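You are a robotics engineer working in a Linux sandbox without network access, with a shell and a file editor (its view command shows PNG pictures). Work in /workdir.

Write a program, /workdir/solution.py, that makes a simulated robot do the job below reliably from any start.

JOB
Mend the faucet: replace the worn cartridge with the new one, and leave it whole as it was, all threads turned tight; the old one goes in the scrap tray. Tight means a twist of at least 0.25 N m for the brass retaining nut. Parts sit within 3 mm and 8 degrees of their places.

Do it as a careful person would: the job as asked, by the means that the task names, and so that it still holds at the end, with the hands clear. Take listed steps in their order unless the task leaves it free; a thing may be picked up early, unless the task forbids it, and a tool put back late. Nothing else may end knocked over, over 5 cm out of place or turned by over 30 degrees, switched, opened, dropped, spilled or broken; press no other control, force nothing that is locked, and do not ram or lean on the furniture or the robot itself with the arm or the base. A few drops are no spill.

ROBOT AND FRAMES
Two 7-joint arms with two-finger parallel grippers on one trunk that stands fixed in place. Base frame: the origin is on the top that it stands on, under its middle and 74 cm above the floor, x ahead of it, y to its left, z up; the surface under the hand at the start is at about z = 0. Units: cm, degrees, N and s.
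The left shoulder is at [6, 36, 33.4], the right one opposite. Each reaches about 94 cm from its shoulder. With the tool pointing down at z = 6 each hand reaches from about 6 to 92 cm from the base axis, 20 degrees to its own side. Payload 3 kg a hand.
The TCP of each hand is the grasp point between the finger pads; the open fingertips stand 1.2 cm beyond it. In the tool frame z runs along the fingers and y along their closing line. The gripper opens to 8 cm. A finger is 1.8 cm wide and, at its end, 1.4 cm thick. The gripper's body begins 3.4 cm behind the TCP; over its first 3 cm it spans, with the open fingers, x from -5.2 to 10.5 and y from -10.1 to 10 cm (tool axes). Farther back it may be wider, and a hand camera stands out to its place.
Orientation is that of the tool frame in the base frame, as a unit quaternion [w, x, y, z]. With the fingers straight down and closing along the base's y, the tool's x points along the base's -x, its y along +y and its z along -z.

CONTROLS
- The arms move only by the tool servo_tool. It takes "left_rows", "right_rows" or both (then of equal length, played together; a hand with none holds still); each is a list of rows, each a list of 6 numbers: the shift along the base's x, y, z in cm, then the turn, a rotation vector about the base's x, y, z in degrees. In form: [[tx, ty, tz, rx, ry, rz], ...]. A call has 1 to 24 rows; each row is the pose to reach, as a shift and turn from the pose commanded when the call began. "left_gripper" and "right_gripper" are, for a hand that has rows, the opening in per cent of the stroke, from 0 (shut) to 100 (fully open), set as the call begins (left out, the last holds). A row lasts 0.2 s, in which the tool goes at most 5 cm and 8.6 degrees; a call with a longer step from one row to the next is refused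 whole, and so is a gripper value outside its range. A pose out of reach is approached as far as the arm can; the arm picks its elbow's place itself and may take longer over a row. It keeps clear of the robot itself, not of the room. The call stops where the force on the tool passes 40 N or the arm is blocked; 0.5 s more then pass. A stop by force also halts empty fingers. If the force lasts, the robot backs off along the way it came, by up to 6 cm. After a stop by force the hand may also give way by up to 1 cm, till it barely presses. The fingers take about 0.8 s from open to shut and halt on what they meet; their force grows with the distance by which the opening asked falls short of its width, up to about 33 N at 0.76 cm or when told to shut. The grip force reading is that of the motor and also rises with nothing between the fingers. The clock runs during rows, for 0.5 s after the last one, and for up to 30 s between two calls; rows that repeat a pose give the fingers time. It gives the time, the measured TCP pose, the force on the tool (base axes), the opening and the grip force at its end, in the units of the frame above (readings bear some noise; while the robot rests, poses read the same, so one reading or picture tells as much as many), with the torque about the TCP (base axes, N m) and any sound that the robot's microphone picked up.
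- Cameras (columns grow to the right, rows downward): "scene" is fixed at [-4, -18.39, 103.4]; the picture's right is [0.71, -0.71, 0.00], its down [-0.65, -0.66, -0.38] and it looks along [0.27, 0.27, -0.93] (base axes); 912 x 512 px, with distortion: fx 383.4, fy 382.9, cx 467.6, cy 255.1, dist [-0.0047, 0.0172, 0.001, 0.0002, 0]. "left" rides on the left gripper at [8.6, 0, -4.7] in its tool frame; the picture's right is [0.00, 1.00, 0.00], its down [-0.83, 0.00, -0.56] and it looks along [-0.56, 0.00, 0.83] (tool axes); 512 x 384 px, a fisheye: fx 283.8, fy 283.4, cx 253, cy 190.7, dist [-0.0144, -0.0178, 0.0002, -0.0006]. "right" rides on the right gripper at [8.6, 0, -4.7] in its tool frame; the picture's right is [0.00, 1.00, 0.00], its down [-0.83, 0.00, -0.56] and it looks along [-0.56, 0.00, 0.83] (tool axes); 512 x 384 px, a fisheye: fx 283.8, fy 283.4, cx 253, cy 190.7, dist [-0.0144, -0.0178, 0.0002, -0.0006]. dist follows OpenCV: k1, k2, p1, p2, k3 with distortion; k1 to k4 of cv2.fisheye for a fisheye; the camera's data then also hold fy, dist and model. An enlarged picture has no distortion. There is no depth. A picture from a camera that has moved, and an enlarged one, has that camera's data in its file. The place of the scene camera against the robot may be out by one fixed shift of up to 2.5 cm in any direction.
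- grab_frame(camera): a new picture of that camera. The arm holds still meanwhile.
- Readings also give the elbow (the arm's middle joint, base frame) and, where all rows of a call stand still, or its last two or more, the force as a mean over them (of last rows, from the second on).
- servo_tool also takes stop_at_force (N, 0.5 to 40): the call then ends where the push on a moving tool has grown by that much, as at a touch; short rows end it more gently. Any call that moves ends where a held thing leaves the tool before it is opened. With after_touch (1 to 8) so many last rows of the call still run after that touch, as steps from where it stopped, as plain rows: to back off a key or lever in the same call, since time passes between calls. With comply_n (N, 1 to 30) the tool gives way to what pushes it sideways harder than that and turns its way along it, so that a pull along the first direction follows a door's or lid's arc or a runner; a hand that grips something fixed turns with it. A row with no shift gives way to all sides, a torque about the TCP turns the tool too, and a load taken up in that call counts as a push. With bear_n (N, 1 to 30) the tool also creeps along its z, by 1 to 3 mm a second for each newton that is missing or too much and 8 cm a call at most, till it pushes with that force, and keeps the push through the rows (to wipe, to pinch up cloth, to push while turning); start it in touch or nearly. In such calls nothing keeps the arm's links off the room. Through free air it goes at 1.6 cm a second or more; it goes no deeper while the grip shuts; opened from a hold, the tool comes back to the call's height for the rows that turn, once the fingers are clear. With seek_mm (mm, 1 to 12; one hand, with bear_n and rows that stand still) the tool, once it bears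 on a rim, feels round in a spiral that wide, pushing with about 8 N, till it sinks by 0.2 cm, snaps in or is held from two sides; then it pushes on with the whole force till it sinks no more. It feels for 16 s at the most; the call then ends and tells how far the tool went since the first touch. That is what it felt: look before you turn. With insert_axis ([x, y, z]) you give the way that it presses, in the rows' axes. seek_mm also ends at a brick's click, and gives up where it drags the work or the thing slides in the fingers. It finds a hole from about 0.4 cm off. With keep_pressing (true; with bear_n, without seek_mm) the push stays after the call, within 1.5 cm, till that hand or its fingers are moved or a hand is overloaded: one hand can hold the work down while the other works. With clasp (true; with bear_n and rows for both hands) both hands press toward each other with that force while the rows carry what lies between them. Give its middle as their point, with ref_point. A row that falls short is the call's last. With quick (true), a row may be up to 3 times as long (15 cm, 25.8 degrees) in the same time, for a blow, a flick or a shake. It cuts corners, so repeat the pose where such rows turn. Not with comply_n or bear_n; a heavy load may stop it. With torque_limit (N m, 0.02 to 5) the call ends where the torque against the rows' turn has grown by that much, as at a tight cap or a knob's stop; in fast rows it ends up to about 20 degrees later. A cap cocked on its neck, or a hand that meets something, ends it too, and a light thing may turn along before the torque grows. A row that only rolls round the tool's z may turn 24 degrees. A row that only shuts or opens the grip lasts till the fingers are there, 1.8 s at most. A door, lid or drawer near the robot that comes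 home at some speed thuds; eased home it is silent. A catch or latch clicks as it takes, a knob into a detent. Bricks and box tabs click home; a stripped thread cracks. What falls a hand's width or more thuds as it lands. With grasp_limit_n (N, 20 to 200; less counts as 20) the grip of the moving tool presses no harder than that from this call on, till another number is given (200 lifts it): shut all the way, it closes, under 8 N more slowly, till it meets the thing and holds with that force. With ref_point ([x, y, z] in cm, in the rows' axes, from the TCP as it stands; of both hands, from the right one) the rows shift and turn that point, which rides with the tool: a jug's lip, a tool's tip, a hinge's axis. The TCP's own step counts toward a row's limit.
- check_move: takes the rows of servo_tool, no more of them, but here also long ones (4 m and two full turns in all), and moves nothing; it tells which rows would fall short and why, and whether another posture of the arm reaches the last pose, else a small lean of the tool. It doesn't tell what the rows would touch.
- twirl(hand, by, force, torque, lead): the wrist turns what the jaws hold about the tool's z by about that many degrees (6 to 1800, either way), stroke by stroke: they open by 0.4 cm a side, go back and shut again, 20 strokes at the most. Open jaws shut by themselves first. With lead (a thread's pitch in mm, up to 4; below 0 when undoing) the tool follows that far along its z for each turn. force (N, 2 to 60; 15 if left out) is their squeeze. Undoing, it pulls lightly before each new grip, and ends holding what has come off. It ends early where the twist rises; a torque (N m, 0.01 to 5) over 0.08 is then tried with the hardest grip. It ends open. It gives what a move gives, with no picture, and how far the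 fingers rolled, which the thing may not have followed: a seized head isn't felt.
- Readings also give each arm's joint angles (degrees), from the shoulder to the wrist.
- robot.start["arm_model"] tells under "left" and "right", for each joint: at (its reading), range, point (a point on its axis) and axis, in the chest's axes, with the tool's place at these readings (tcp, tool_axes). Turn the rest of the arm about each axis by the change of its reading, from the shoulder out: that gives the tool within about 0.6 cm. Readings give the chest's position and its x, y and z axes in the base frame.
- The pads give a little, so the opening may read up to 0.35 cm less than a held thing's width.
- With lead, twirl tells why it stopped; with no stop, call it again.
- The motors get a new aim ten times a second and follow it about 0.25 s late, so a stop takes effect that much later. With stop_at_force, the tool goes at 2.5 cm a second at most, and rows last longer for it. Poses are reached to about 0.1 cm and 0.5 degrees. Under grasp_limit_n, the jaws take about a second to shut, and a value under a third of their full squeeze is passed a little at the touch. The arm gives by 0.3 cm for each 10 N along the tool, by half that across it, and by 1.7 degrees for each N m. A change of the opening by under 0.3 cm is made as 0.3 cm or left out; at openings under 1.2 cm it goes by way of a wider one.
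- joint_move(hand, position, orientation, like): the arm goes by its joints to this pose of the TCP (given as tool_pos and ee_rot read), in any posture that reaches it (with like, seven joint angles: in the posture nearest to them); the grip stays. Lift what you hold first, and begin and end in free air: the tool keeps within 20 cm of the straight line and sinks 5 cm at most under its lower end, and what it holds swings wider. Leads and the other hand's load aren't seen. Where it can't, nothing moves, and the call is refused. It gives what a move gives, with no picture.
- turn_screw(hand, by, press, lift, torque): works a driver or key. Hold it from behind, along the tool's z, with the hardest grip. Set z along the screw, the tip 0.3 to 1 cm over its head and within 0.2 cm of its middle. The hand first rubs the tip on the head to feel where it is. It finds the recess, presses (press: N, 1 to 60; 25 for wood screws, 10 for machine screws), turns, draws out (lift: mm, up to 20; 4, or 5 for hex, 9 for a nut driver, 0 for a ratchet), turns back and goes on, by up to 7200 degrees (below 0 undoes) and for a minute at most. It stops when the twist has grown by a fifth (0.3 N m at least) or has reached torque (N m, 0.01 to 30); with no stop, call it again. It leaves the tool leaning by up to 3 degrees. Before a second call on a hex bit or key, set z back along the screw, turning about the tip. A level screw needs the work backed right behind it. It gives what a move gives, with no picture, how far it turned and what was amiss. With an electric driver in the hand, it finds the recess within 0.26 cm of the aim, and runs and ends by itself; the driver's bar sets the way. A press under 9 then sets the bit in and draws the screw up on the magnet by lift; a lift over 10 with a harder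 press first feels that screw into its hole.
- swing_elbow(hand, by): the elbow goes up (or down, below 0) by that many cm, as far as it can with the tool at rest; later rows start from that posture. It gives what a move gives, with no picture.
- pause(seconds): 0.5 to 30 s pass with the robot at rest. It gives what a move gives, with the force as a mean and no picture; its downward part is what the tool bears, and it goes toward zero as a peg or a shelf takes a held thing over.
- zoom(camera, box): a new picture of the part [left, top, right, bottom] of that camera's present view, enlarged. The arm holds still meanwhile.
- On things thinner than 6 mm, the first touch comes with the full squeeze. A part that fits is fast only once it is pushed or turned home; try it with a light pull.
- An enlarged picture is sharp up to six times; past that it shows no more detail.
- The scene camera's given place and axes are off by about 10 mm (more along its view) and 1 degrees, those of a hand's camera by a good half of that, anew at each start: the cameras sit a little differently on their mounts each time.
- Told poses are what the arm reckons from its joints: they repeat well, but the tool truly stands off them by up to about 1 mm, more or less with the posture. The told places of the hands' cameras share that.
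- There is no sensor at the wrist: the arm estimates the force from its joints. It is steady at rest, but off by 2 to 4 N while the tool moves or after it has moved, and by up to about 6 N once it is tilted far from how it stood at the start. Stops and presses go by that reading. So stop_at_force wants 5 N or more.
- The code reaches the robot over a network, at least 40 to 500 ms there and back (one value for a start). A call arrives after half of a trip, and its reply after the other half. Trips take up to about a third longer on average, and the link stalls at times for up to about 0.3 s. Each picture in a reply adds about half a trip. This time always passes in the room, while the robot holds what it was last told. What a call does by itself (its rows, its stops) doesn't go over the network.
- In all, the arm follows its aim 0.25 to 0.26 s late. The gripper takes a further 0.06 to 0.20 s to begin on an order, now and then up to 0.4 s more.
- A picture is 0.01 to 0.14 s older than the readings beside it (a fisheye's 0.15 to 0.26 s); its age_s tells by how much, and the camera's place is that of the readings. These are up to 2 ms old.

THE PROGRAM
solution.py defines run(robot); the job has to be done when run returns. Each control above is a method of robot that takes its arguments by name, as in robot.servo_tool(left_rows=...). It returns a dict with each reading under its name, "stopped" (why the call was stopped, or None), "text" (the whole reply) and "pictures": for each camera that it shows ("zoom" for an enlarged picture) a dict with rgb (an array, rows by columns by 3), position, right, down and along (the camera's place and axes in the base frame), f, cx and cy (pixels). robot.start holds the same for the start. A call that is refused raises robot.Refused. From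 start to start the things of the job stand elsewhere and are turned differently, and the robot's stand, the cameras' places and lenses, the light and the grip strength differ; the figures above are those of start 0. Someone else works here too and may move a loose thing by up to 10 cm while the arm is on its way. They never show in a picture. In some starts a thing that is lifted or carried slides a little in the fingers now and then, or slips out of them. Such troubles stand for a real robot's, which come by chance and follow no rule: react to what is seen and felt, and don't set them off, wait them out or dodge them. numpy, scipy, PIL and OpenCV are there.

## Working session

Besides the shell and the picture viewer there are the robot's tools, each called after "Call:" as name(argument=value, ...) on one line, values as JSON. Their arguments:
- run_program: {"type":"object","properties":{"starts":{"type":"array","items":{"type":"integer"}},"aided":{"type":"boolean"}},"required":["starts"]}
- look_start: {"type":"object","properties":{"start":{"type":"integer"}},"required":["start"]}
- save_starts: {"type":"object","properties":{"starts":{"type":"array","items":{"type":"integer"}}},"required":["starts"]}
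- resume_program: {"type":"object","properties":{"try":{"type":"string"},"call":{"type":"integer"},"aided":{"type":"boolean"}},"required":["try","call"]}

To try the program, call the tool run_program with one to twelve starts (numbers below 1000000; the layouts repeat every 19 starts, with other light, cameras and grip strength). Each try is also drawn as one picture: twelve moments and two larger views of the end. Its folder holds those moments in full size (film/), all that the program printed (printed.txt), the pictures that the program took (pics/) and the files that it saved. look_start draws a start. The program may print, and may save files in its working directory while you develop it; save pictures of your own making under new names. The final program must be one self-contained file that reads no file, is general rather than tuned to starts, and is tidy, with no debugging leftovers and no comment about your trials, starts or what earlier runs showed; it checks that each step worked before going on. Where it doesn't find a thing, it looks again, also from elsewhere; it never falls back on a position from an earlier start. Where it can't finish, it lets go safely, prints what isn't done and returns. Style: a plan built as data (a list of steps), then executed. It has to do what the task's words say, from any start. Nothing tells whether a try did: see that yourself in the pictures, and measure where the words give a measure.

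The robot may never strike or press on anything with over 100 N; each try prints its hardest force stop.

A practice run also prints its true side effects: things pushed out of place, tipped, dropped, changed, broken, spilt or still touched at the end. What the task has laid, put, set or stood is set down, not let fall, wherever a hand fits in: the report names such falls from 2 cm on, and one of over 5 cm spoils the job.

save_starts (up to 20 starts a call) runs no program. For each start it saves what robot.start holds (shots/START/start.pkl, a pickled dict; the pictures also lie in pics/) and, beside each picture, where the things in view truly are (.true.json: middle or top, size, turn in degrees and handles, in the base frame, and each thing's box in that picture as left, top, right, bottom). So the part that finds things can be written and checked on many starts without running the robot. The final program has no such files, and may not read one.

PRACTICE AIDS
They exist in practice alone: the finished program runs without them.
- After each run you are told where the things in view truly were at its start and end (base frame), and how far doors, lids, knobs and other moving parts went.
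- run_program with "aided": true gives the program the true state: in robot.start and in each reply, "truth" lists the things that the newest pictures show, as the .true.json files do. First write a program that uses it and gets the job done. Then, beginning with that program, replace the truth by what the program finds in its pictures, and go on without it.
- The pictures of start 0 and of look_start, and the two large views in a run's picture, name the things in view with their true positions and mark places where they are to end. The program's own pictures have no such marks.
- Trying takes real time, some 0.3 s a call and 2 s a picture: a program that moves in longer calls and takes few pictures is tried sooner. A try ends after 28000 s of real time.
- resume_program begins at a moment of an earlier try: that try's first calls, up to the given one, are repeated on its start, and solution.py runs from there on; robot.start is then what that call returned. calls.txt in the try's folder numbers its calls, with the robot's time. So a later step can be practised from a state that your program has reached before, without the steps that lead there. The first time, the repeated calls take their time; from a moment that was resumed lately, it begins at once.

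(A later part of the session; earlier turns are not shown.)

```bash
cd /workdir; cat src/d_things.py src/e_arm.py
```

```text
# ---------------------------------------------------------------- the things
# A part's frame has its origin in the middle of its underside and, once it is seated, the faucet's axes.

RED, BLUE, GREEN = (0.83, -0.11), (-0.29, 0.31), (-0.59, -0.53)
BRASS, BROWN, WOOD = (0.24, -0.55), (0.26, -0.3), (0.18, -0.33)

LEVER = Shape(Lathe((0, 0), (1.9, 0), (1.9, 1.85), (1.82, 2.08), (1.6, 2.2), (0, 2.2)),
              Box((-8.4, -0.62, 1.3), (-1.7, 0.62, 2.15)),
              *(tube(2.1, 2.21, 0.275, frame=Pose((0, y, 0))) for y in (-0.6, 0.6)))
DOME = Shape(Lathe((2.75, 0), (3.0, 0), (3.0, 2.17), (2.85, 2.55), (2.5, 2.9), (2.0, 3.1), (1.33, 3.1), (1.33, 2.8),
                   (2.0, 2.8), (2.75, 2.2)))
NUT = Shape(Lathe((2.3, 0), (2.63, 0), (2.63, 2.5), (1.3, 2.5), (1.3, 2.1), (2.3, 2.1), sides=12))
RING = Shape(tube(0, 1.0, 1.82, 1.22))
TAB = Box((-2.15, -0.25, 1.75), (-1.6, 0.25, 2.3))
CARTRIDGE = Shape(tube(0, 2.6, 1.76), tube(2.6, 4.7, 1.16), Box((-0.5, -0.5, 4.7), (0.5, 0.5, 6.8)), TAB)
BLOCK = Box((-4.75, -7.5, 0), (4.75, 7.5, 2))
FAUCET = Shape(BLOCK, Box((-1, -9.5, 0), (1, 9.5, 0.4)), tube(2, 2.3, 3.22), tube(2.3, 8.4, 2.56),
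               rod(vec(0, 0, 4.7), vec(7.5, -17.9, 12.3), 1.05), rod(vec(7.4, -17.7, 12.6), vec(8, -19.1, 9.6), 1.05))
BARREL = Shape(tube(8.4, 10.7, 2.25, 1.81), Box((-2.23, -0.35, 10.15), (-1.8, 0.35, 10.7)))
TRAY_FLOOR = Box((-5, -6, 0), (5, 6, 0.4))
TRAY = Shape(TRAY_FLOOR, *(Box((5 * s, -6, 0), (4.7 * s, 6, 3)) for s in (-1, 1)),
             *(Box((-5, 6 * s, 0), (5, 5.7 * s, 3)) for s in (-1, 1)))
PAGE = Pose((-9.65, 0, 0), turn(ry=30))
LEAFLET = Shape(Box((0, -21, 0), (0.02, 21, 30.6), PAGE), pitch=3)
ROUND_LEAFLET = Shape(Box((-0.7, -22, -1), (5, 22, 31.5), PAGE), Box((0, -22, 0), (10.5, 22, 18)), pitch=9)
WALLS = Shape(Box((48, -80, 0), (70, 80, 120)), Box((-50, 61, 0), (70, 80, 120)), pitch=99)
DOTS_HEIGHT, DOTS_APART, DOT_AREA = 16.1, 1.2, 0.24
THREAD_PITCH_MM = 1.5

UPRIGHT, ON_SIDE, UPSIDE_DOWN = turn(), turn(rx=90), turn(rx=180)
ROLLED = (turn(ry=90), turn(ry=90) @ turn(rz=45))

# z: the TCP's height on the upright part; middle: where to hold it otherwise; cost: how much worse than others it is;
# flats: the turns that the fingers may have about the part, if it isn't round there; shoulder: the height of a wider
# piece below; x: how far off the part's axis it lies.
Grip = namedtuple("Grip", "z middle width cost flats shoulder x", defaults=(0, None, 0, 0))
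STEM, NECK = Grip(6.1, 5.9, 1.0, 0, (0, 90, 180, 270), 4.7), Grip(4.0, 3.7, 2.3, 1.5, None, 2.6)
BODY, ENDS, FINGERTIPS = Grip(1.4, 1.1, 3.55, 3), Grip(3.4, 3.4, 6.8, 15), Grip(0, 0, 0)
HUB, HANDLE = Grip(1.4, 0.9, 3.8, 0, (180, 200, 160, 218, 142, 0, 20, 340, 38, 322)), Grip(1.7, 1.7, 1.24, 15, (180, 0), 0, -5)

# repeat: the turn after which it looks the same (0: round); ways: how it can lie; seat: its height in the faucet;
# mouth: the height at which it meets the close fit; guide: the thing that it is lined up with; plain: the share of its
# edges that one close look has to bear out.
Kind = namedtuple("Kind", "shape colour repeat ways seat mouth guide plain grips", defaults=(None,) * 5)
NEW_CARTRIDGE = Kind(CARTRIDGE, BLUE, 360, (UPRIGHT, *ROLLED), 8.5, 10.7, "barrel", 0.5, [STEM, NECK, BODY, ENDS])
KINDS = {
    "lever": Kind(LEVER, None, 360, (UPRIGHT, UPSIDE_DOWN, ON_SIDE, ON_SIDE.T), 13.9, 15.3, "dome", 0.5, [HUB, HANDLE]),
    "dome": Kind(DOME, None, 0, (UPRIGHT, UPSIDE_DOWN, ON_SIDE), 10.4, 12.5, "nut", 0.52, [Grip(1.8, 1.1, 6.0)]),
    "nut": Kind(NUT, BRASS, 30, (UPRIGHT, UPSIDE_DOWN, ON_SIDE @ turn(rz=15)), 10.0, 11.2, "barrel", 0.68,
                [Grip(2.2, 1.2, 5.15, 0, range(15, 360, 30))]),
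    "ring": Kind(RING, GREEN, 0, (UPRIGHT, ON_SIDE), 11.1, 13.2, "new cartridge", 0.65, [Grip(1.42, 0.5, 3.6)]),
    "new cartridge": NEW_CARTRIDGE,
    "worn cartridge": NEW_CARTRIDGE._replace(colour=BROWN),
    "faucet": Kind(FAUCET, WOOD, 360, (UPRIGHT,)),
    "barrel": Kind(BARREL, BRASS, 360, (UPRIGHT,)),
    "tray": Kind(TRAY, RED, 180, (UPRIGHT,)),
    "leaflet": Kind(LEAFLET, None, 360, (UPRIGHT,)),
}
STACK = ("worn cartridge", "ring", "nut", "dome", "lever")


def middle_of(shape):
    return (shape.low + shape.high) / 2 * UP


def core_of(shape):
    """The middle of a thing's main piece, or the foot of its axis if that piece isn't round."""
    main = shape.pieces[0]
    return main.corners[:, 1].max() / 2 * UP if isinstance(main, Lathe) else np.zeros(3)


def travel_of(shape, a, b):
    """How far the shape's points lie apart in the two poses, on average."""
    return np.linalg.norm(a(shape.skin) - b(shape.skin), axis=1).mean()


def resting(shape, R, point):
    """The shape turned by R, with that point of it over the origin and its lowest one at height 0."""
    return Pose(-R @ point * [1, 1, 0] - UP * (shape.skin @ R[2]).min(), R)


def rests(kind, way, step):
    """The poses of a thing that lies that way, turned about its core in steps that suit the given one."""
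    pose = resting(kind.shape, way, core_of(kind.shape))
    period = kind.repeat if abs(way[2, 2]) > 0.5 else 360
    radius = np.linalg.norm(pose(kind.shape.skin)[:, :2], axis=1).max()
    count = max(1, int(np.ceil(np.radians(period) * radius / (3 * step))))
    return [Pose(R=turn(rz=period * k / count)) * pose for k in range(count)]


def cocked(kind):
    """The attitudes in which a part may have come to rest askew on the faucet."""
    tilts = range(15, {LEVER: 16, CARTRIDGE: 106}.get(kind.shape, 46), 15)
    spins = {LEVER: range(0, 360, 8), CARTRIDGE: (0, 45)}.get(kind.shape, (0,))
    return [turn(rz=side) @ turn(ry=tilt) @ turn(rz=spin) for tilt, spin in product(tilts, spins)
            for side in np.linspace(0, 360, int(22 * np.sin(np.radians(tilt))) + 1, endpoint=False)]


class Room:
    """What stands on the bench, as far as it is known, and the robot's own fixed parts."""

    def __init__(self):
        foot = Shape(tube(0, 7, 4.5), Box((-13, -2.8, 6.5), (7.4, 2.8, 9.2)), pitch=3)
        pole = Shape(rod(9 * UP, vec(-16.5, 0, 89), 2.2), pitch=3)
        base = Shape(Box((-15, -9, 0), (7.2, 9, 2.5)), tube(0, 21, 9.3), tube(21, 40, 7), pitch=3)
        self.fixed = [Solid(shape, Pose()) for shape in (foot, pole)]
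        self.fixed += [Solid(base, Pose((6, y, 0))) for y in (-36, 36)]
        self.poses = {}

    def solid(self, name):
        return Solid(ROUND_LEAFLET if name == "leaflet" else KINDS[name].shape, self.poses[name])

    def solids(self, *without):
        walls = [Solid(WALLS, Pose(self.poses["faucet"].p))] if "faucet" in self.poses else []
        return self.fixed + walls + [self.solid(name) for name in self.poses if name not in without]

    def things(self, *without):
        """The solids whose shapes are true enough to tell their edges in a picture."""
        return [self.solid(name) for name in self.poses if name not in ("leaflet", *without)]

    def middle(self, name):
        return self.poses[name](middle_of(KINDS[name].shape))

    def core(self, name):
        return self.poses[name](core_of(KINDS[name].shape))

    def ground(self, places):
        """The height of what a part would lie on at each place."""
        heights = np.zeros(len(places))
        for name, slab in (("faucet", BLOCK), ("tray", TRAY_FLOOR)):
            if name in self.poses:
                over = slab.gap(self.poses[name].local(places) * [1, 1, 0] + 0.2 * UP) < 0
                heights[over] = 2 * slab.half[2]
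        return heights

    def grounded(self, name, pose):
        """The pose at the height at which the part's main piece lies on what is under it."""
        points = pose(KINDS[name].shape.pieces[0].skin(0.3))
        return pose.moved((self.ground(points.mean(axis=0)[None])[0] - points[:, 2].min()) * UP)

    def seat(self, name):
        return self.poses["faucet"].moved(KINDS[name].seat * UP)

    def on_faucet(self, name):
        offset = self.middle(name) - self.poses["faucet"].p
        return np.hypot(*offset[:2]) < 4 and offset[2] > 8

    def in_tray(self, name):
        points = self.poses["tray"].local(self.poses[name](KINDS[name].shape.skin))
        return (abs(points[:, :2]) < TRAY_FLOOR.half[:2] + 0.3).all() and points[:, 2].min() < 1.2


# ---------------------------------------------------------------- the arms

DOWN = turn(ry=180)
HIGH = 38.0
HAND = Shape(Box((-1.9, -10.1, -5.5), (1.9, 10.1, -3.5)), Box((-3.0, -10.3, -10.4), (3.0, 10.3, -5.5)),
             Box((7.6, -1.4, -7.8), (10.7, 1.4, -4.2)), Box((3, -0.6, -9.8), (8, 0.6, -6)),
             Box((-5.2, -1.8, -8.8), (-3, 1.8, -4.7)), pitch=1.0)
WRIST = Shape(tube(-28, -10.4, 5.0), Box((-3.3, -9.5, -16), (3.3, 9.5, -10.4)), pitch=2.0)
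FOREARM = Shape(tube(-5.5, 12.5, 5, frame=Pose(R=turn(rx=-90))), Box((-4, 3, -11), (4, 11.5, 0)),
                Box((-4, -3, -18), (4, 9.5, -11)), tube(-30, -18, 6), pitch=3)
ELBOW = Shape(tube(-11, 11, 6.5, frame=Pose(R=turn(rx=90))), pitch=4)
SHOULDER = ((0, -13), (5, -13), (5, -4), (8, 0), (8, 10), (5, 13), (0, 13))

# Each link as its offset across and its length along the arm; the ranges of the joints, less a margin.
UPPER_ARM, LOWER_ARM, TOOL_LINK = (8.25, 31.6), (-8.25, 38.4), (-8.8, 20.7)
LOWEST, HIGHEST = vec(-158, -94, -158, 40, -150, -28, -202), vec(158, 94, 158, 171, 150, 172, 112)
MIDDLE = (LOWEST + HIGHEST) / 2
CM_PER_DEGREE = vec(1.0, 1.0, 1.0, 0.8, 0.4, 0.5, 0.25)


class Setback(Exception):
    """Something didn't go as it should; the step may be tried again."""


class Impasse(Setback):
    """No way was found that keeps the usual distance from everything."""


class Refusal(Setback):
    """The robot wouldn't do what was asked, and nothing has moved."""


@lru_cache(maxsize=None)
def fingers(width):
    return Shape(*(box for s in (-1, 1) for box in (
        Box((-0.9, s * width / 2, -0.8), (0.9, s * (width / 2 + 1.4), 1.2)),
        Box((-1.1, s * (width / 2 + 0.8), -3.5), (1.1, s * (width / 2 + 2.6), -0.8)))))


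def tilt_between(a, b):
    """The shortest turn from the direction a to the direction b, as a rotation vector."""
    return unit(np.cross(a, b)) * np.degrees(np.arccos(np.clip(a @ b, -1, 1)))


def corner(a, b, opposite):
    """The angle between two sides of a triangle, in radians."""
    return np.arccos(np.clip((a * a + b * b - opposite * opposite) / (2 * a * b), -1, 1))


def dense(way, step, degrees=8.0):
    """The poses after the way's first one, on straight lines through its others, in steps no longer than given."""
    poses = []
    for a, b in zip(way, way[1:]):
        shift, swing = b.p - a.p, turn_of(b.R @ a.R.T)
        count = max(1, int(np.ceil(max(np.linalg.norm(shift) / step, np.linalg.norm(swing) / degrees))))
        poses += [Pose(a.p + share * shift, turn(*(share * swing)) @ a.R) for share in np.arange(1, count + 1) / count]
    return poses


class Arm:
    """One arm with its gripper and camera. It keeps its pose, and the pose of what it holds in the tool frame."""

    def __init__(self, robot, side):
        self.robot, self.side = robot, side
        self.sign = 1 if side == "right" else -1
        self.shoulder = vec(6, -36 * self.sign, 33.4)
        self.wide = View(robot.start["pictures"][side])
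        self.mount, self.grey, self.lenses = Pose(), (0, 0), []
        self.held = self.grasp = self.gripped = self.exit = None
        self.barred = []
        self.read(robot.start)
        self.pose = self.measured
        self.place_lens(self.wide.told)
        self.choose_rest(-38 * self.sign)

    def read(self, reply):
        self.reply = reply
        self.width, self.angles = reply[self.side + "_width"], vec(*reply[self.side + "_joint angles"])
        w, x, y, z = reply[self.side + "_ee_rot"]
        self.measured = Pose(reply[self.side + "_tool_pos"], Rotation.from_quat([x, y, z, w]).as_matrix())

    def place_lens(self, told):
        """Average the camera's told place on the tool; from it, a picture tells the tool's pose without noise."""
        self.lenses.append(self.measured.inverse() * told)
        self.lens = Pose(np.mean([lens.p for lens in self.lenses], axis=0),
                         Rotation.from_matrix([lens.R for lens in self.lenses]).mean().as_matrix())

    def look(self, point=None, radius=None):
        """A picture, once the arm has settled; with a point, an enlarged one of what lies within the radius about it."""
        self.order(self.robot.pause, seconds=0.5)
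        if point is None:
            picture = self.robot.grab_frame(camera=self.side)["pictures"][self.side]
        else:
            self.wide.pose = self.pose * self.lens * self.mount
            half = np.clip(radius * self.wide.scale(point), 43, 180)
            centre = np.clip(self.wide.project(point), half, self.wide.size - 1 - half)
            box = np.r_[centre - half, centre + half].tolist()
            picture = self.robot.zoom(camera=self.side, box=box)["pictures"]["zoom"]
        self.place_lens(camera_of(picture))
        self.pose = camera_of(picture) * self.lens.inverse()
        own = [Solid(fingers(round(self.width, 1)), self.pose), Solid(Shape(HAND.pieces[0], pitch=9), self.pose)]
        return View(picture, self.mount, self.grey, own + ([self.load()] if self.held else []))

    def load(self):
        return Solid(KINDS[self.held].shape, self.pose * self.grasp)

    def cargo(self):
        """What it holds as a solid in the tool frame, or None."""
        return Solid(KINDS[self.held].shape, self.grasp) if self.held else None

    def holds(self):
        return self.held is not None and self.width > self.gripped - 0.5

    def links(self, angles):
        """The frames of the elbow, of the forearm at the wrist, and of the tool at these joint angles."""
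        j1, j2, j3, j4, j5, j6, j7 = angles * self.sign ** np.arange(1, 8)
        upper_arm = Pose(self.shoulder, turn(rz=j1) @ turn(ry=j2) @ turn(rz=j3))
        elbow = upper_arm * Pose((UPPER_ARM[0], 0, UPPER_ARM[1]), turn(ry=j4))
        wrist = elbow * Pose((LOWER_ARM[0], 0, LOWER_ARM[1]), turn(rz=j5))
        return elbow, wrist, wrist * Pose(R=turn(ry=j6)) * Pose((TOOL_LINK[0], 0, TOOL_LINK[1]), turn(rz=j7))

    def joints(self, pose):
        """The joint angles that reach the pose with the elbow on top, or None. The last joint's range is scanned."""
        j7 = np.radians(np.arange(LOWEST[6], HIGHEST[6]))
        cos, sin = np.cos(j7)[:, None], self.sign * np.sin(j7)[:, None]
        x6, y6, z6 = cos * pose.R[:, 0] - sin * pose.R[:, 1], sin * pose.R[:, 0] + cos * pose.R[:, 1], pose.R[:, 2]
        out = pose.p - TOOL_LINK[0] * x6 - TOOL_LINK[1] * z6 - self.shoulder
        span, upper, lower = np.linalg.norm(out, axis=1), np.hypot(*UPPER_ARM), np.hypot(*LOWER_ARM)
        j1, slope = np.arctan2(out[:, 1], out[:, 0]), np.arccos(out[:, 2] / span)
        j2 = slope - corner(span, upper, lower) - np.arctan2(*UPPER_ARM)
        j24 = slope + corner(span, lower, upper) - np.arctan2(*LOWER_ARM)
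        y4 = np.c_[-np.sin(j1), np.cos(j1), 0 * j1]
        z4 = np.c_[np.cos(j1) * np.sin(j24), np.sin(j1) * np.sin(j24), np.cos(j24)]
        j5 = np.arctan2((np.cross(y4, y6) * z4).sum(axis=1), (y4 * y6).sum(axis=1))
        j6 = np.arctan2(-(x6 * z4).sum(axis=1), z4 @ z6)
        angles = np.degrees(np.c_[self.sign * j1, j2, 0 * j1, j24 - j2, self.sign * j5, j6, j7])
        skew = (y6 * z4).sum(axis=1)
        fits = (skew[:-1] * skew[1:] <= 0) & ((angles >= LOWEST) & (angles <= HIGHEST)).all(axis=1)[:-1]
        return min(angles[:-1][fits], key=lambda found: abs(found[4]), default=None)

    def strain(self, pose):
        """How awkward the pose is for the arm: 0 if it is easy, infinite if it is out of reach."""
        angles = self.joints(pose)
        if angles is None:
            return np.inf
        margins = np.minimum(angles - LOWEST, HIGHEST - angles)
        return max(0, 12 - margins[3]) / 3 + max(0, 45 - margins[6]) / 20 + max(0, abs(angles[4]) - 60) / 20

    def swing(self, pose):
        """How far the joint that has to turn most is from the pose."""
        angles = self.joints(pose)
        return np.inf if angles is None else abs(angles - self.angles).max()

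    def body(self, frames, width, load=None):
        """Points on the arm with its links at these frames, and on the load, which is a solid in the tool frame."""
        elbow, wrist, tool = frames
        cloud = [fingers(round(width, 1)).skin, HAND.skin, WRIST.skin] + ([load.pose(load.shape.skin)] if load else [])
        return np.r_[tool(np.concatenate(cloud)), wrist(FOREARM.skin * [1, self.sign, 1]), elbow(ELBOW.skin)]

    def body_at(self, pose, width, load=None):
        angles = self.joints(pose)
        return None if angles is None else self.body((*self.links(angles)[:2], pose), width, load)

    def goes_smoothly(self, a, b):
        """Whether the joints reach both of two near poses in the same posture."""
        ends = self.joints(a), self.joints(b)
        return all(end is not None for end in ends) and abs(ends[0] - ends[1]).max() < 25

    def passage(self, stations, step):
        """The frames of the links as the joints go from station to station, about every step cm, or None."""
        ends = [self.angles if pose is self.pose else self.joints(pose) for pose in stations]
        if any(end is None for end in ends):
            return None
        return [self.links(angles) for a, b in zip(ends, ends[1:])
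                for angles in np.linspace(a, b, 2 + int(np.max(abs(b - a) * CM_PER_DEGREE) / step))[1:]]

    def choose_rest(self, y):
        self.rest = Pose((45, y, HIGH + 17), turn(rz=45 * self.sign) @ DOWN)
        self.wait_at(self.rest)

    def wait_at(self, pose):
        """Set the solids that the arm makes for the other one while it waits at that pose."""
        angles = self.angles if pose is self.pose else self.joints(pose)
        elbow, wrist, _ = self.links(angles)
        housing = Lathe(*SHOULDER, frame=Pose(self.shoulder, turn(rz=angles[0]) @ turn(rx=90)))
        limbs = Shape(housing, rod(self.shoulder, elbow.p, 8), rod(elbow.p, wrist.p, 8), pitch=9)
        self.solids = [Solid(limbs, Pose()), Solid(FOREARM, wrist * Pose(R=np.diag([1, self.sign, 1])))]
        self.solids += [Solid(shape, pose) for shape in (WRIST, HAND, fingers(round(self.width, 1)))]

    def rows(self, poses):
        rows, swing = [], np.zeros(3)
        for pose in poses:
            short = turn_of(pose.R @ self.pose.R.T)
            long = short - 360 * unit(short)
            swing = short if np.linalg.norm(short - swing) <= np.linalg.norm(long - swing) else long
            rows.append(np.r_[pose.p - self.pose.p, swing].tolist())
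        return {self.side + "_rows": rows}

    def reaches(self, stations):
        """Whether the robot itself finds room for the arm all the way through the stations."""
        poses = [tool for _, _, tool in self.passage([self.pose, *stations], 22)]
        poses = poses[::-1 - len(poses) // 25][::-1]
        try:
            text = self.robot.check_move(**self.rows(poses))["text"]
        except self.robot.Refused:
            return False
        self.barred += [poses[int(row) - 1] for row in re.findall(r"\(row (\d+): the arm would meet", text)]
        return "every row is in reach" in text

    def is_barred(self, pose):
        """Whether the robot has found itself in the way at about that pose."""
        return any(np.linalg.norm(pose.p - bar.p) < 3 and np.sum(pose.R * bar.R) > 2.8 for bar in self.barred)

    def order(self, control, **arguments):
        """Call one of the robot's controls and take the pose from its readings."""
        try:
            self.read(control(**arguments))
        except self.robot.Refused as refusal:
            raise Refusal(f"the robot refused: {refusal}") from refusal
        self.pose = self.measured
        if self.held and not self.holds():
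            raise Setback(f"the {self.held} slipped")
        return self.reply

    def move(self, way, step=2.0, touch=None):
        """Follow the way. With touch (N), stop at a contact, and tell whether there was one."""
        poses = dense([self.pose, *way, way[-1]], step)
        guard = {"stop_at_force": touch} if touch else {}
        for first in range(0, len(poses), 22):
            rows = poses[first:first + 22]
            reply = self.order(self.robot.servo_tool, **self.rows(rows), **guard)
            if reply["stopped"] and touch:
                return True
            miss = np.linalg.norm(self.measured.p - rows[-1].p)
            if reply["stopped"] or miss > 2 or "out of reach" in reply["text"] and miss > 0.5:
                raise Setback(f"the {self.side} arm fell short: {reply['stopped'] or 'out of reach'}")
            self.pose = rows[-1] if miss < 0.3 else self.measured
        return False

    def sweep(self, pose, keep_posture=False):
        """Go to the pose by the joints, as a rule so that the elbow ends on top; if that is refused, servo there."""
        x, y, z, w = Rotation.from_matrix(pose.R).as_quat().tolist()
        like = self.angles if keep_posture else self.joints(pose)
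        try:
            stopped = self.order(self.robot.joint_move, hand=self.side, position=pose.p.tolist(),
                                 orientation=[w, x, y, z], like=like.tolist())["stopped"]
        except Refusal:
            arc = [] if keep_posture else [tool for _, _, tool in self.passage([self.pose, pose], 6)][:-1]
            stopped = self.move([*arc, pose], 3.0, 15)
        if stopped:
            raise Setback(f"the {self.side} arm was stopped on its way")

    def open(self, width):
        """Set the opening; 0 shuts the fingers on what lies between them."""
        pose = self.pose
        self.order(self.robot.servo_tool, **self.rows([pose]), **{self.side + "_gripper": min(100.0, width * 12.5)})
        self.pose = pose

    def press(self, force, seek=None):
        """Push down with that force; with seek (mm), feel round for the hole first."""
        options = {"seek_mm": seek, "insert_axis": [0, 0, -1]} if seek else {}
        return self.order(self.robot.servo_tool, **self.rows([self.pose] * 8), bear_n=force, **options)
```

```bash
cd /workdir; cat src/g_eyes.py src/h_grasps.py
```

```text
# ---------------------------------------------------------------- finding and measuring

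STANDING = (1.0, 1.0, 0.05, 0.5, 0.5, 10)
LEVEL = (1.0, 1.0, 0.01, 0.03, 0.03, 10)
LYING = (1.0, 1.0, 0.01, 2, 2, 10)
ANYHOW = (1.0, 1.0, 0.3, 6, 6, 10)
PERCHED = (0.3, 0.3, 0.5, 12, 12, 12)
IN_FINGERS = (0.4, 0.08, 0.4, 1.5, 6, 3)
SQUARE_IN_FINGERS = (0.4, 0.08, 0.4, 0.05, 0.05, 3)
FIXED = (0.1, 0.1, 0.03, 0.3, 0.3, 1.5)
SURE, SURE_WITHOUT_COLOUR = 0.55, 0.66

# The tool's yaw, its height over the lever's dots, and its shift along its own x and y.
CALIBRATION = ((90, 9, -4, 4), (90, 9, 2, -4), (90, 3.5, 0, 0), (150, 4, 0, 0), (210, 4, 0, 0), (190, 18, -3, 0),
               (90, 18, 0, 0), (-10, 18, -3, 0), (-30, 4, 0, 0), (30, 4, 0, 0))


def find_dots(view, near):
    """The pixels of the lever's red dot and of its blue one, or None."""
    blobs = []
    for colour in (vec(*RED) * 0.6, BLUE):
        blobs.append([])
        contours = cv2.findContours(view.tinted(colour).astype(np.uint8), cv2.RETR_LIST, cv2.CHAIN_APPROX_NONE)[0]
        for contour in contours:
            rim = view.cast(contour[:, 0], DOTS_HEIGHT)[:, :2].astype(np.float32)
            moments = cv2.moments(rim)
            if 0.5 < moments["m00"] / DOT_AREA < 1.7 and cv2.minEnclosingCircle(rim)[1] < 0.4:
                blobs[-1].append(vec(moments["m10"] / moments["m00"], moments["m01"] / moments["m00"], DOTS_HEIGHT))
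    pairs = [np.array(pair) for pair in product(*blobs) if abs(np.linalg.norm(pair[0] - pair[1]) - DOTS_APART) < 0.2]
    return view.project(min(pairs, key=lambda pair: np.linalg.norm(pair.mean(axis=0) - near))) if pairs else None


class Eyes:
    """Finds things with the hand cameras and enters them into the room."""

    def __init__(self, pilot):
        self.pilot, self.room = pilot, pilot.room

    def judge(self, views, name, guesses, doubt, reach, axes=None):
        """The best fit from any of the guesses; where the thing may be elsewhere, its colour has to agree too."""
        shape, others = KINDS[name].shape, self.room.solids(name)
        colour = None if doubt is FIXED else KINDS[name].colour
        best, most = Match(None, 0.0), 0.0
        for guess in guesses:
            pose, support = fit(views, Solid(shape, guess), doubt, others, reach, axes)
            tint = colour_share(views, Solid(shape, pose), colour, others) if colour else 1.0
            if views[0].veil is not None:
                support *= min(1.0, max(exposure(view, Solid(shape, pose), others) for view in views) / 0.6)
            if tint > 0.25 and support * (1 + tint) > most:
                best, most = Match(pose, support), support * (1 + tint)
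        return best

    def spot(self, views, name, centre, span, step, ways=None):
        """The best match for a thing that lies on the bench with its core within the span of the centre."""
        kind, others = KINDS[name], self.room.solids(name)
        places = centre * [1, 1, 0] + grid(span, step)
        places[:, 2] = self.room.ground(places) * bool(kind.grips)
        likely = np.zeros(len(places), bool)
        for view in views:
            pixels = view.project(places + core_of(kind.shape))
            signs = view.tinted(kind.colour) if kind.colour else np.linalg.norm(view.grain(2.0), axis=-1) > 0.5
            size = 1 + int(np.ptp(kind.shape.skin[:, 1]) * view.scale(centre))
            likely |= view.shows(pixels) & (sample(cv2.blur(signs * 1.0, (size, size)), pixels[None])[0] > 0.1)
        places = places[likely & ((gap_to(others, places + 1.5 * UP) > 0.4) | (not kind.grips))]
        cells = np.c_[(places - centre)[:, :2] / (24 * step), places[:, 2]].round()
        tiles = [places[(cells == cell).all(axis=1)] for cell in np.unique(cells, axis=0)]
        if kind.grips:
            views, others = [view.veiled(self.room.things(name)) for view in views], []
        matches = []
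        for way in ways or kind.ways:
            bundles = [(rest.moved(tile.mean(axis=0)), tile - tile.mean(axis=0))
                       for tile, rest in product(tiles, rests(kind, way, step))]
            guesses = search(views, kind.shape, bundles, step, others)
            matches.append(self.judge(views, name, guesses, ANYHOW if kind.grips else STANDING, 2 * step))
        return max(matches, key=lambda match: match.support)

    def spot_on_faucet(self, views, name):
        """The best match for a part that sits on the faucet: home, perched, cocked or lying across its mouth."""
        kind, seat, others = KINDS[name], self.room.seat(name), self.room.solids(name)
        if not kind.colour:
            views = [view.veiled(self.room.things(name)) for view in views]
        core, room_above = core_of(kind.shape), 15.5 - kind.seat
        guesses = []
        for attitudes, span, step in (([rest.R for rest in rests(kind, UPRIGHT, 0.3)], 0.4, 0.2), (cocked(kind), 1.2, 0.3)):
            shifts = np.concatenate([grid(span, step) + (z - room_above / 2) * UP for z in np.arange(0, room_above, step)])
            bundles = [(Pose(seat(core + room_above / 2 * UP), R) * Pose(-core), shifts) for R in attitudes]
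            guesses += search(views, kind.shape, bundles, step, others, keep=6)
        return self.judge(views, name, guesses, PERCHED, 0.6)

    def spot_in_fingers(self, view, name, tool, pose):
        """The best match for a held part; the farther it would have slid from that pose, the clearer it must be."""
        shape, matches = KINDS[name].shape, []
        grasp, spins = tool.inverse() * pose, range(-12, 13, 2) if shape is LEVER else [0]

        def merit(match):
            return match.support - 0.1 * min(1.2, travel_of(shape, pose, match.pose or pose))

        for span, pitches in ((1.0, range(-24, 25, 8)), (2.0, range(-90, 91, 10))):
            shifts = grid(span, span / 10)[:, [0, 2, 1]] @ tool.R.T
            bundles = [(tool * Pose(R=turn(ry=pitch)) * grasp * Pose(R=turn(rz=spin)), shifts)
                       for pitch, spin in product(pitches, spins)]
            guesses = [pose] + search([view], shape, bundles, span / 10, view.fingers, keep=6 if shape is LEVER else 3)
            matches += [self.judge([view], name, [guess], IN_FINGERS, 0.3, tool.R) for guess in guesses]
            if max(matches, key=merit).support > SURE_WITHOUT_COLOUR:
                break
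        return max(matches, key=merit)

    def views_of(self, point, radius, name, slants=(12, 35)):
        """Enlarged pictures of the point from different sides."""
        views, stations = [], []
        for slant in slants:
            if self.pilot.face(point, 20, slant, name, stations):
                stations.append(self.pilot.arm.pose)
                views.append(self.pilot.arm.look(point, radius))
        return views

    def inspect(self, name, point):
        """Look closely for the part with its core at that point; enter it and tell whether it is there."""
        kind = KINDS[name]
        views = self.views_of(point, np.linalg.norm(kind.shape.skin - core_of(kind.shape), axis=1).max() + 2, name)
        if not views:
            return False
        match = self.spot_on_faucet(views, name) if point[2] > 8 else self.spot(views, name, point, 2.0, 0.2)
        if match.support < (SURE if kind.colour else SURE_WITHOUT_COLOUR):
            return False
        pose = match.pose
        if point[2] < 8:
            centre, axis = pose(middle_of(kind.shape)), pose.R[:, 2]
            plumb = np.sign(axis[2]) * UP if abs(axis[2]) > 0.7 else unit(axis * [1, 1, 0])
            flat = Pose(centre, turn(*tilt_between(axis, plumb)) @ pose.R) * Pose(-middle_of(kind.shape))
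            level = self.judge(views, name, [self.room.grounded(name, flat)], LEVEL if plumb[2] else LYING, 0.3)
            if level.support > max(SURE, match.support - 0.2) or level.pose and travel_of(kind.shape, pose, level.pose) < 0.5:
                pose = self.room.grounded(name, level.pose)
        if kind.shape is CARTRIDGE and pose.lean < 30:
            def tab_rating(guess):
                hiding = [Solid(CARTRIDGE, guess), *self.room.solids(name)]
                return sum(rate([view], Solid(Shape(TAB), guess), np.zeros((1, 3)), 0.03, hiding)[0] for view in views)
            pose = max((pose * Pose(R=turn(rz=quarter)) for quarter in range(0, 360, 90)), key=tab_rating)
        self.room.poses[name] = pose
        return True

    def locate(self, name, last_seen):
        """Find a part anew. Till then, the hands keep off the top of the faucet, where it may have landed."""
        self.room.poses.pop(name, None)
        faucet, shape = self.room.poses["faucet"], KINDS[name].shape
        above = np.linalg.norm((last_seen - faucet.p)[:2]) < 8 and last_seen[2] > 8
        if above:
            self.pilot.rise()
            self.pilot.keep_out = [Solid(Shape(tube(8, 17.5, np.ptp(shape.skin, axis=0).max()), pitch=9), faucet)]
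        if not (above and self.inspect(name, faucet((KINDS[name].seat + 2) * UP)) or self.comb(name, last_seen)):
            raise Setback(f"the {name} is nowhere to be seen")
        self.pilot.keep_out = []

    def comb(self, name, last_seen):
        """Look over the bench where a part was seen last, then farther and farther off, and again from new sides."""
        aims = [aim for aim in vec(27, -8, 0) + grid(44, 22) if 0 < aim[0] < 66 and -66 < aim[1] < 50]
        aims = [last_seen * [1, 1, 0]] * 3 + sorted(aims, key=lambda aim: np.linalg.norm(aim - last_seen)) * 2
        stations = {}
        for aim in aims:
            before = stations.setdefault(tuple(aim), [])
            if self.pilot.face(aim + 2 * UP, 32, 25, name, before):
                before.append(self.pilot.arm.pose)
                match = self.spot([self.pilot.arm.look(aim, 16)], name, aim, 15, 0.35)
                likely = match.support > (0.7 * SURE if KINDS[name].colour else SURE)
                if likely and self.inspect(name, match.pose(core_of(KINDS[name].shape))):
                    return True
        return False

    def find_tray(self):
        """See whether the tray still stands where it did, and follow it if not."""
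        pose = self.room.poses["tray"]
        if self.pilot.face(pose(2 * UP), 26, 25, "tray"):
            views = [self.pilot.arm.look()]
            match = self.judge(views, "tray", [pose], STANDING, 0.6)
            if match.support < SURE:
                match = self.spot(views, "tray", pose.p, 14, 0.5)
            if match.support > SURE:
                self.room.poses["tray"] = match.pose

    def check(self, name):
        """Measure a part at rest anew from where the hand stands; tell whether it is still about there."""
        kind, pose = KINDS[name], self.room.poses[name]
        view = self.pilot.arm.look(self.room.middle(name), 5.0)
        guesses = search([view], kind.shape, [(pose, grid(1.2, 0.12))], 0.12, self.room.solids(name) + view.fingers)
        match = self.judge([view], name, [pose, *guesses], LEVEL if pose.lean < 2 else LYING, 0.3)
        if match.support > kind.plain:
            self.room.poses[name] = match.pose
        return match.support > kind.plain

    def would_see(self, name, tool):
        """Whether the spout leaves the hand's camera a free view of the part from that tool pose."""
        shape, pose = self.room.solid(name)
        eyes = (tool * self.pilot.arm.lens).p + grid(0.5, 0.5)
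        return all(in_sight(pose(shape.pieces[0].skin(1.0)), eye, [self.room.solid("faucet")]).mean() > 0.8 for eye in eyes)

    def measure_load(self):
        """Measure how the held part sits in the fingers; give the view, or None if it doesn't show the part."""
        arm = self.pilot.arm
        shape, pose = arm.load()
        view = arm.look(pose(middle_of(shape) * 0.5), 5.5)
        match = self.spot_in_fingers(view, arm.held, arm.pose, view.fingers.pop().pose)
        if match.support < 0.8 * SURE:
            return None
        if shape is not CARTRIDGE and (pose.inverse() * match.pose).lean < 3:
            square = self.judge([view], arm.held, [Pose(match.pose.p, pose.R)], SQUARE_IN_FINGERS, 0.2, arm.pose.R)
            match = square if square.support > match.support - 0.1 else match
        arm.grasp = arm.pose.inverse() * match.pose
        view.fingers.append(arm.load())
        return view

    def calibrate(self):
        """Find the true place of the working arm's camera from many views of the two dots on the lever."""
        arm, near, sightings = self.pilot.arm, self.room.poses["faucet"].p + DOTS_HEIGHT * UP, []
        for yaw, height, x, y in CALIBRATION:
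            R = turn(rz=arm.sign * yaw) @ DOWN
            pose = Pose(near + height * UP + R @ vec(x, y, 0), R)
            if arm.strain(pose) < np.inf and self.pilot.travel(pose):
                view = arm.look(near, 3.0)
                dots = find_dots(view, near)
                if dots is not None:
                    sightings.append((view, dots))
        if len(sightings) < 5:
            raise Setback(f"the {arm.side} camera doesn't see the dots of the lever")

        def misses(values):
            dots = values[6:].reshape(2, 3)
            errors = [0.02 * values[:3], 0.01 * values[3:6], [dots[:, 2].mean() - DOTS_HEIGHT]]
            for view, pixels in sightings:
                view.pose = view.told * Pose(values[:3], turn(*values[3:6]))
                errors.append((view.project(dots) - pixels).ravel() / view.scale(near))
            return np.concatenate(errors)

        first = np.r_[np.zeros(6), sightings[0][0].cast(sightings[0][1], DOTS_HEIGHT).ravel()]
        result = least_squares(misses, first, loss="soft_l1", f_scale=0.05)
        if np.median(abs(result.fun)) > 0.05:
            raise Setback(f"the views of the {arm.side} camera don't agree")
        arm.mount = Pose(result.x[:3], turn(*result.x[3:6]))
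        return [View(view.picture, arm.mount, arm.grey, view.fingers) for view, _ in sightings]


# ---------------------------------------------------------------- choosing how to move a part

# Pick and place are tool poses; over_pick and over_place lie in free air before them.
Transfer = namedtuple("Transfer", "arm grip pick over_pick place over_place")
PITCHES = (0, 7, -7, 15, -15, 22, -22, 30, -30, 40, -40, -50, -56)


def opening(grip):
    return min(8.0, grip.width + 1.6) if grip.width else 0.0


def backed_off(tool):
    return tool * Pose(-9 * UP)


def grasps(name, pose, pitches):
    """The tool poses that hold the part where it lies, each with its cost and its grip."""
    kind, axis = KINDS[name], pose.R[:, 2]
    lying = abs(axis[2]) < 0.85
    down = -UP if lying else -axis * np.sign(axis[2])
    for grip in kind.grips:
        if grip is ENDS:
            lines = [axis, -axis]
        elif grip.flats or not lying:
            lines = [pose.R @ turn(rz=angle)[:, 1] for angle in grip.flats or range(0, 360, 15)]
        else:
            lines = [side * unit(np.cross(UP, axis)) for side in (-1, 1)]
        centre = pose(vec(grip.x, 0, grip.z if axis[2] > 0.85 else grip.middle))
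        floor = max(0, pose(kind.shape.skin)[:, 2].min()) + grip.shoulder * (axis[2] > 0.85)
        for (order, line), pitch in product(enumerate(lines), pitches):
            if abs(line @ down) < 0.15:
                across = unit(np.cross(line, down))
                R = np.c_[across, line, np.cross(across, line)] @ turn(ry=pitch)
                lowest = floor + 0.2 + 1.2 * abs(R[2, 2]) + 0.9 * abs(R[2, 0]) + (grip.width / 2 + 2) * abs(R[2, 1])
                cost = abs(pitch) / 8 + grip.cost + {HUB: 0.5 * order, STEM: 5 * lying}.get(grip, 0)
                yield cost, grip, Pose(centre + max(0, lowest - centre[2]) * UP, R)


def second_holds(name, grasp, width):
    """The grips, with tool poses in the part's frame, by which a second hand can take a held part from its top."""
    kind = KINDS[name]
    first = [Solid(shape, grasp.inverse()) for shape in (fingers(round(width, 1)), HAND)]
    for grip in [NECK] if kind.shape is CARTRIDGE else kind.grips[:1]:
        hand = np.r_[fingers(round(opening(grip), 1)).skin, fingers(grip.width).skin, HAND.skin]
        for angle in grip.flats or range(0, 360, 15):
            hold = Pose(grip.z * UP, turn(rz=angle) @ DOWN)
            if gap_to(first, hold(hand)).min() > 0.5:
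                yield grip, hold


class Planner:
    """Chooses the arm, the grasp and the place with which a part can be taken to one of several goals."""

    def __init__(self, pilot):
        self.pilot, self.room = pilot, pilot.room
        self.tried = []

    def repeats(self, name, pick):
        """How often about that grasp has been chosen for the part before."""
        offsets = (pick.inverse() * earlier for part, earlier in self.tried if part == name)
        return sum(np.linalg.norm(off.p) < 1 and np.linalg.norm(turn_of(off.R)) < 25 for off in offsets)

    def transfer(self, name, goals, twist=0, to_pass=False):
        """The easiest transfer; goals gives, for an arm and its tool pose on the part, part poses with their costs.

        With a twist (1 to tighten, -1 to undo), the wrist is to have room for the strokes; with to_pass, the
        fingers are to leave room for those of the other hand.
        """
        pilot, pose, choices, shafts = self.pilot, self.room.poses[name], [], {}

        def shaft(arm, place, width, grasp):
            key = (arm, width, *place.p.round(), *(place.R * 8).round().ravel())
            if key not in shafts or shafts[key]:
                shafts[key] = pilot.shaft(arm, place, width, name, grasp, TO_SET_DOWN)
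            return shafts[key]

        straight = self.room.on_faucet(name) and KINDS[name].shape is not CARTRIDGE
        for arm, (cost, grip, pick) in product(pilot.arms, grasps(name, pose, (0,) if straight else PITCHES)):
            cost += arm.strain(pick) + 2 * (arm is not pilot.arm) + arm.swing(pick) / 200 + 3 * self.repeats(name, pick)
            if cost < np.inf:
                cost += min((cost for cost, _ in islice(goals(arm, pick), 24)), default=np.inf)
                cost += abs(twist * (arm.joints(pick)[6] - MIDDLE[6] + 75 * twist * arm.sign)) / 30
                choices.append((cost, arm, grip, pick))
        for cost, arm, grip, pick in sorted(choices, key=lambda choice: choice[0]):
            grasp, width = pick.inverse() * pose, opening(grip)
            over_pick = cost < np.inf and pilot.shaft(arm, pick, width, name, grasp, TO_LIFT)
            if not over_pick or to_pass and not any(second_holds(name, grasp, grip.width)):
                continue
            places = (goal * grasp.inverse() for _, goal in goals(arm, pick))
            ends = ((place, shaft(arm, place, width, grasp)) for place in islice(places, 900))
            there = None
            for place, over_place in islice((pair for pair in ends if pair[1]), 6):
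                if there is None:
                    pilot.use(arm)
                    there = pilot.route(arm, arm.pose, over_pick, width)
                    if there is None or not arm.reaches(there + [pick]):
                        break
                del self.room.poses[name]
                on = pilot.route(arm, over_pick, over_place, grip.width, Solid(KINDS[name].shape, grasp))
                self.room.poses[name] = place * grasp
                away = on and pilot.route(arm, over_place, arm.rest, width)
                self.room.poses[name] = pose
                if away and arm.reaches(there + [pick] + on + [place]):
                    self.tried.append((name, pick))
                    return Transfer(arm, grip, pick, over_pick, place, over_place)
        return None

    def into_faucet(self, name):
        """The part in its seat; a round one goes back turned as it was, if that can be done."""
        kind, seat = KINDS[name], self.room.seat(name)

        def goals(arm, pick):
            grasp = pick.inverse() * self.room.poses[name]
            square = -grasp.R[2, 2] > (0.8 if kind.shape is CARTRIDGE else 0.995) and abs(grasp.inverse().p[0]) < 2
            if square and self.room.poses[name].lean < 40:
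                turns = [0] if kind.repeat == 360 else range(0, 360, 30)
                poses = [(3.0 * (angle and not kind.repeat), seat * Pose(R=turn(rz=angle))) for angle in turns]
                yield from self.ranked(arm, grasp, poses)
        return goals

    def ranked(self, arm, grasp, goals):
        rated = [(cost + arm.strain(goal * grasp.inverse()), goal) for cost, goal in goals]
        return sorted((pair for pair in rated if pair[0] < np.inf), key=lambda pair: pair[0])

    def elbow_room(self, spots, *without):
        return np.min([gap_to(self.room.solids(*without), spots * [1, 1, 0] + z * UP, 14) for z in (1, 6, 9)], axis=0)

    def free_spots(self):
        """Free places on the bench; those with open room all round them come first, and then the near ones."""
        spots = vec(30, -5, 0) + grid(35, 2.5)
        spots = spots[(spots[:, 0] > 8) & (spots[:, 0] < 55) & (self.elbow_room(spots) > 6.5)]
        costs = np.linalg.norm(spots - self.room.poses["faucet"].p, axis=1) / 10 - self.elbow_room(spots, *STACK)
        return spots[np.argsort(costs)]

    def onto(self, name, spots, lean=0):
        """The part set down at one of the spots with that lean: upright, on its side (90) or upside down (180)."""
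        shape, pose = KINDS[name].shape, self.room.poses[name]
        axis = pose.R[:, 2]
        tip = tilt_between(axis, unit(axis * [1, 1, 0]) if lean == 90 else UP * np.cos(np.radians(lean)))
        slacks = (0, 6, 12) + (20, 30) * (shape is not CARTRIDGE) if abs(pose.lean - lean) < 135 else ()
        laid = [resting(shape, turn(*(tip - slack * unit(tip))) @ pose.R, middle_of(shape)) for slack in slacks]

        def goals(arm, pick):
            grasp = pick.inverse() * pose
            fitting = [rest for rest in laid if (rest * grasp.inverse())(HAND.skin)[:, 2].min() + spots[0, 2] > 0.5]
            for rest, (rank, spot) in product(fitting[:1], enumerate(spots)):
                turned = [(abs(angle) / 120 + rank / 20, Pose(spot, turn(rz=angle)) * rest)
                          for angle in range(-180, 180, 45)]
                yield from (pair for pair in self.ranked(arm, grasp, turned) if pair[0] < rank / 20 + 2.5)
        return goals

    def resting_places(self):
        """Poses on the bench for the held part, upright ones first, each with the tool pose in free air over it."""
        arm, name = self.pilot.arm, self.pilot.arm.held
        plumb, spots, width = Pose(arm.pose.p, DOWN), self.free_spots(), arm.gripped + 1.6

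        def over(goal):
            place = goal * arm.grasp.inverse()
            lift = np.clip(0.2 - place(fingers(round(width, 1)).skin)[:, 2].min(), 0, 1.5)
            return self.pilot.shaft(arm, place.moved(lift * UP), width, name, arm.grasp, TO_SET_DOWN)

        self.room.poses[name] = plumb * arm.grasp
        choices = [self.onto(name, spots, lean)(arm, plumb) for lean in (0, 180, 90)]
        del self.room.poses[name]
        for goals in choices:
            ends = ((goal, over(goal)) for _, goal in islice(goals, 0, 300, 3))
            yield from islice((pair for pair in ends if pair[1]), 20)

    def meetings(self):
        """Poses for the hand that holds a part, each with a grip and a hold by which the other hand can take it."""
        pilot, giver, choices = self.pilot, self.pilot.arm, []
        taker = pilot.other(giver)
        holds = list(second_holds(giver.held, giver.grasp, giver.gripped))
        for (grip, hold), x, y, yaw, roll in product(holds, (30, 40), (-10, 0, 10), (-40, 0, 40), range(0, 360, 45)):
            pick = Pose((x, y, HIGH), turn(rz=yaw) @ turn(rx=90 * taker.sign) @ turn(rz=roll) @ DOWN)
            place = pick * hold.inverse() * giver.grasp.inverse()
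            cost = taker.strain(pick) + abs(yaw) / 40 + abs(y) / 20
            if cost < np.inf:
                choices.append((cost + giver.strain(place), place, grip, hold, pick))
        for cost, place, grip, hold, pick in sorted(choices, key=lambda choice: choice[0]):
            hands = [taker.body_at(pose, opening(grip)) for pose in (pick, backed_off(pick))]
            if cost < np.inf and pilot.clearance(giver, giver.body_at(backed_off(place), 8)) > WIDE:
                giver.wait_at(place)
                gaps = [pilot.clearance(taker, hand) for hand in hands]
                giver.wait_at(giver.rest)
                if gaps[0] > NARROW and gaps[1] > WIDE:
                    yield place, grip, hold

    def strokes(self, name):
        """Where shut fingertips may come down, how low, and shifts that then tip the part over or bring it out."""
        kind, pose = KINDS[name], self.room.poses[name]
        skin, core = pose(kind.shape.skin), self.room.core(name)
        if kind.shape is not CARTRIDGE and abs(pose.lean - 90) < 30:
            axis = unit(pose.R[:, 2] * [1, 1, 0])
            return [([core + 3.6 * side], core[2] + 0.4, [-5 * side]) for side in (axis, -axis)]
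        shifts = np.array([length * turn(rz=angle)[:, 0] for length in (0, 5, 9) for angle in range(0, 360, 30)])
        ends = self.room.middle(name) + shifts
        merits = self.elbow_room(ends, name) - np.maximum(16 - ends[:, 0], 0) - np.maximum(ends[:, 0] - 50, 0)
        raised, shares = skin[skin[:, 2] > skin[:, 2].min() + 0.3], np.linspace(0.3, 1, 5)[:, None, None]
        shifts = [shifts[k] for k in np.argsort(-merits) if merits[k] > merits[0] + 1
                  and gap_to(self.room.solids(name), raised + shares * shifts[k]).min() > 0]
        spots = [pose(core_of(kind.shape) + [x, 0, 0]) for x in {grip.x for grip in kind.grips}]
        return [(spots + [core + 1.3 * unit(shift) for shift in shifts[:2]], skin[:, 2].min() + 0.4, shifts)]

    def touch(self, name, spot, lowest, R):
        """The tool pose, turned by R, at which shut fingertips that come down at the spot meet the part."""
        tips = fingers(0).skin @ R.T
        end = tips[tips[:, 2] < tips[:, 2].min() + 0.05].mean(axis=0)
        places = spot * [1, 1, 0] - end + np.arange(lowest + 8, lowest, -0.1)[:, None] * UP
        clear = gap_to([self.room.solid(name)], places[:, None] + tips, 0.5).min(axis=1) > 0.2
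        return Pose(places[np.cumprod(clear).sum() - 1], R)

    def nudge(self, name):
        """The easiest stroke of the fingertips that tips or drags the part, as a transfer without a grip."""
        pilot, pose = self.pilot, self.room.poses[name]
        for spots, lowest, shifts in self.strokes(name):
            choices = []
            for spot, yaw, pitch in product(spots, range(0, 360, 30), PITCHES):
                start = self.touch(name, spot, lowest, turn(rz=yaw) @ DOWN @ turn(ry=pitch))
                choices += [(abs(pitch) / 20 + arm.strain(start) + 3 * self.repeats(name, start), arm, start)
                            for arm in pilot.arms if pilot.clearance(arm, arm.body_at(start, 0), name) > NARROW]
            choices = ((arm, start, pilot.shaft(arm, start, 0, name, start.inverse() * pose, -np.inf))
                       for _, arm, start in sorted(choices, key=lambda choice: choice[0]))
            for shift, (arm, start, over) in product(shifts, islice((entry for entry in choices if entry[2]), 12)):
                way = [start.moved(share * shift) for share in (0, 0.3, 0.6, 1)]
                if all(pilot.clearance(arm, arm.body_at(at, 0), name) > NARROW for at in way):
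                    pilot.use(arm)
                    there = pilot.route(arm, arm.pose, over, 0)
                    if there and arm.reaches(there + way):
                        self.tried.append((name, start))
                        return Transfer(arm, FINGERTIPS, start, over, way[-1], over)
        return None
```

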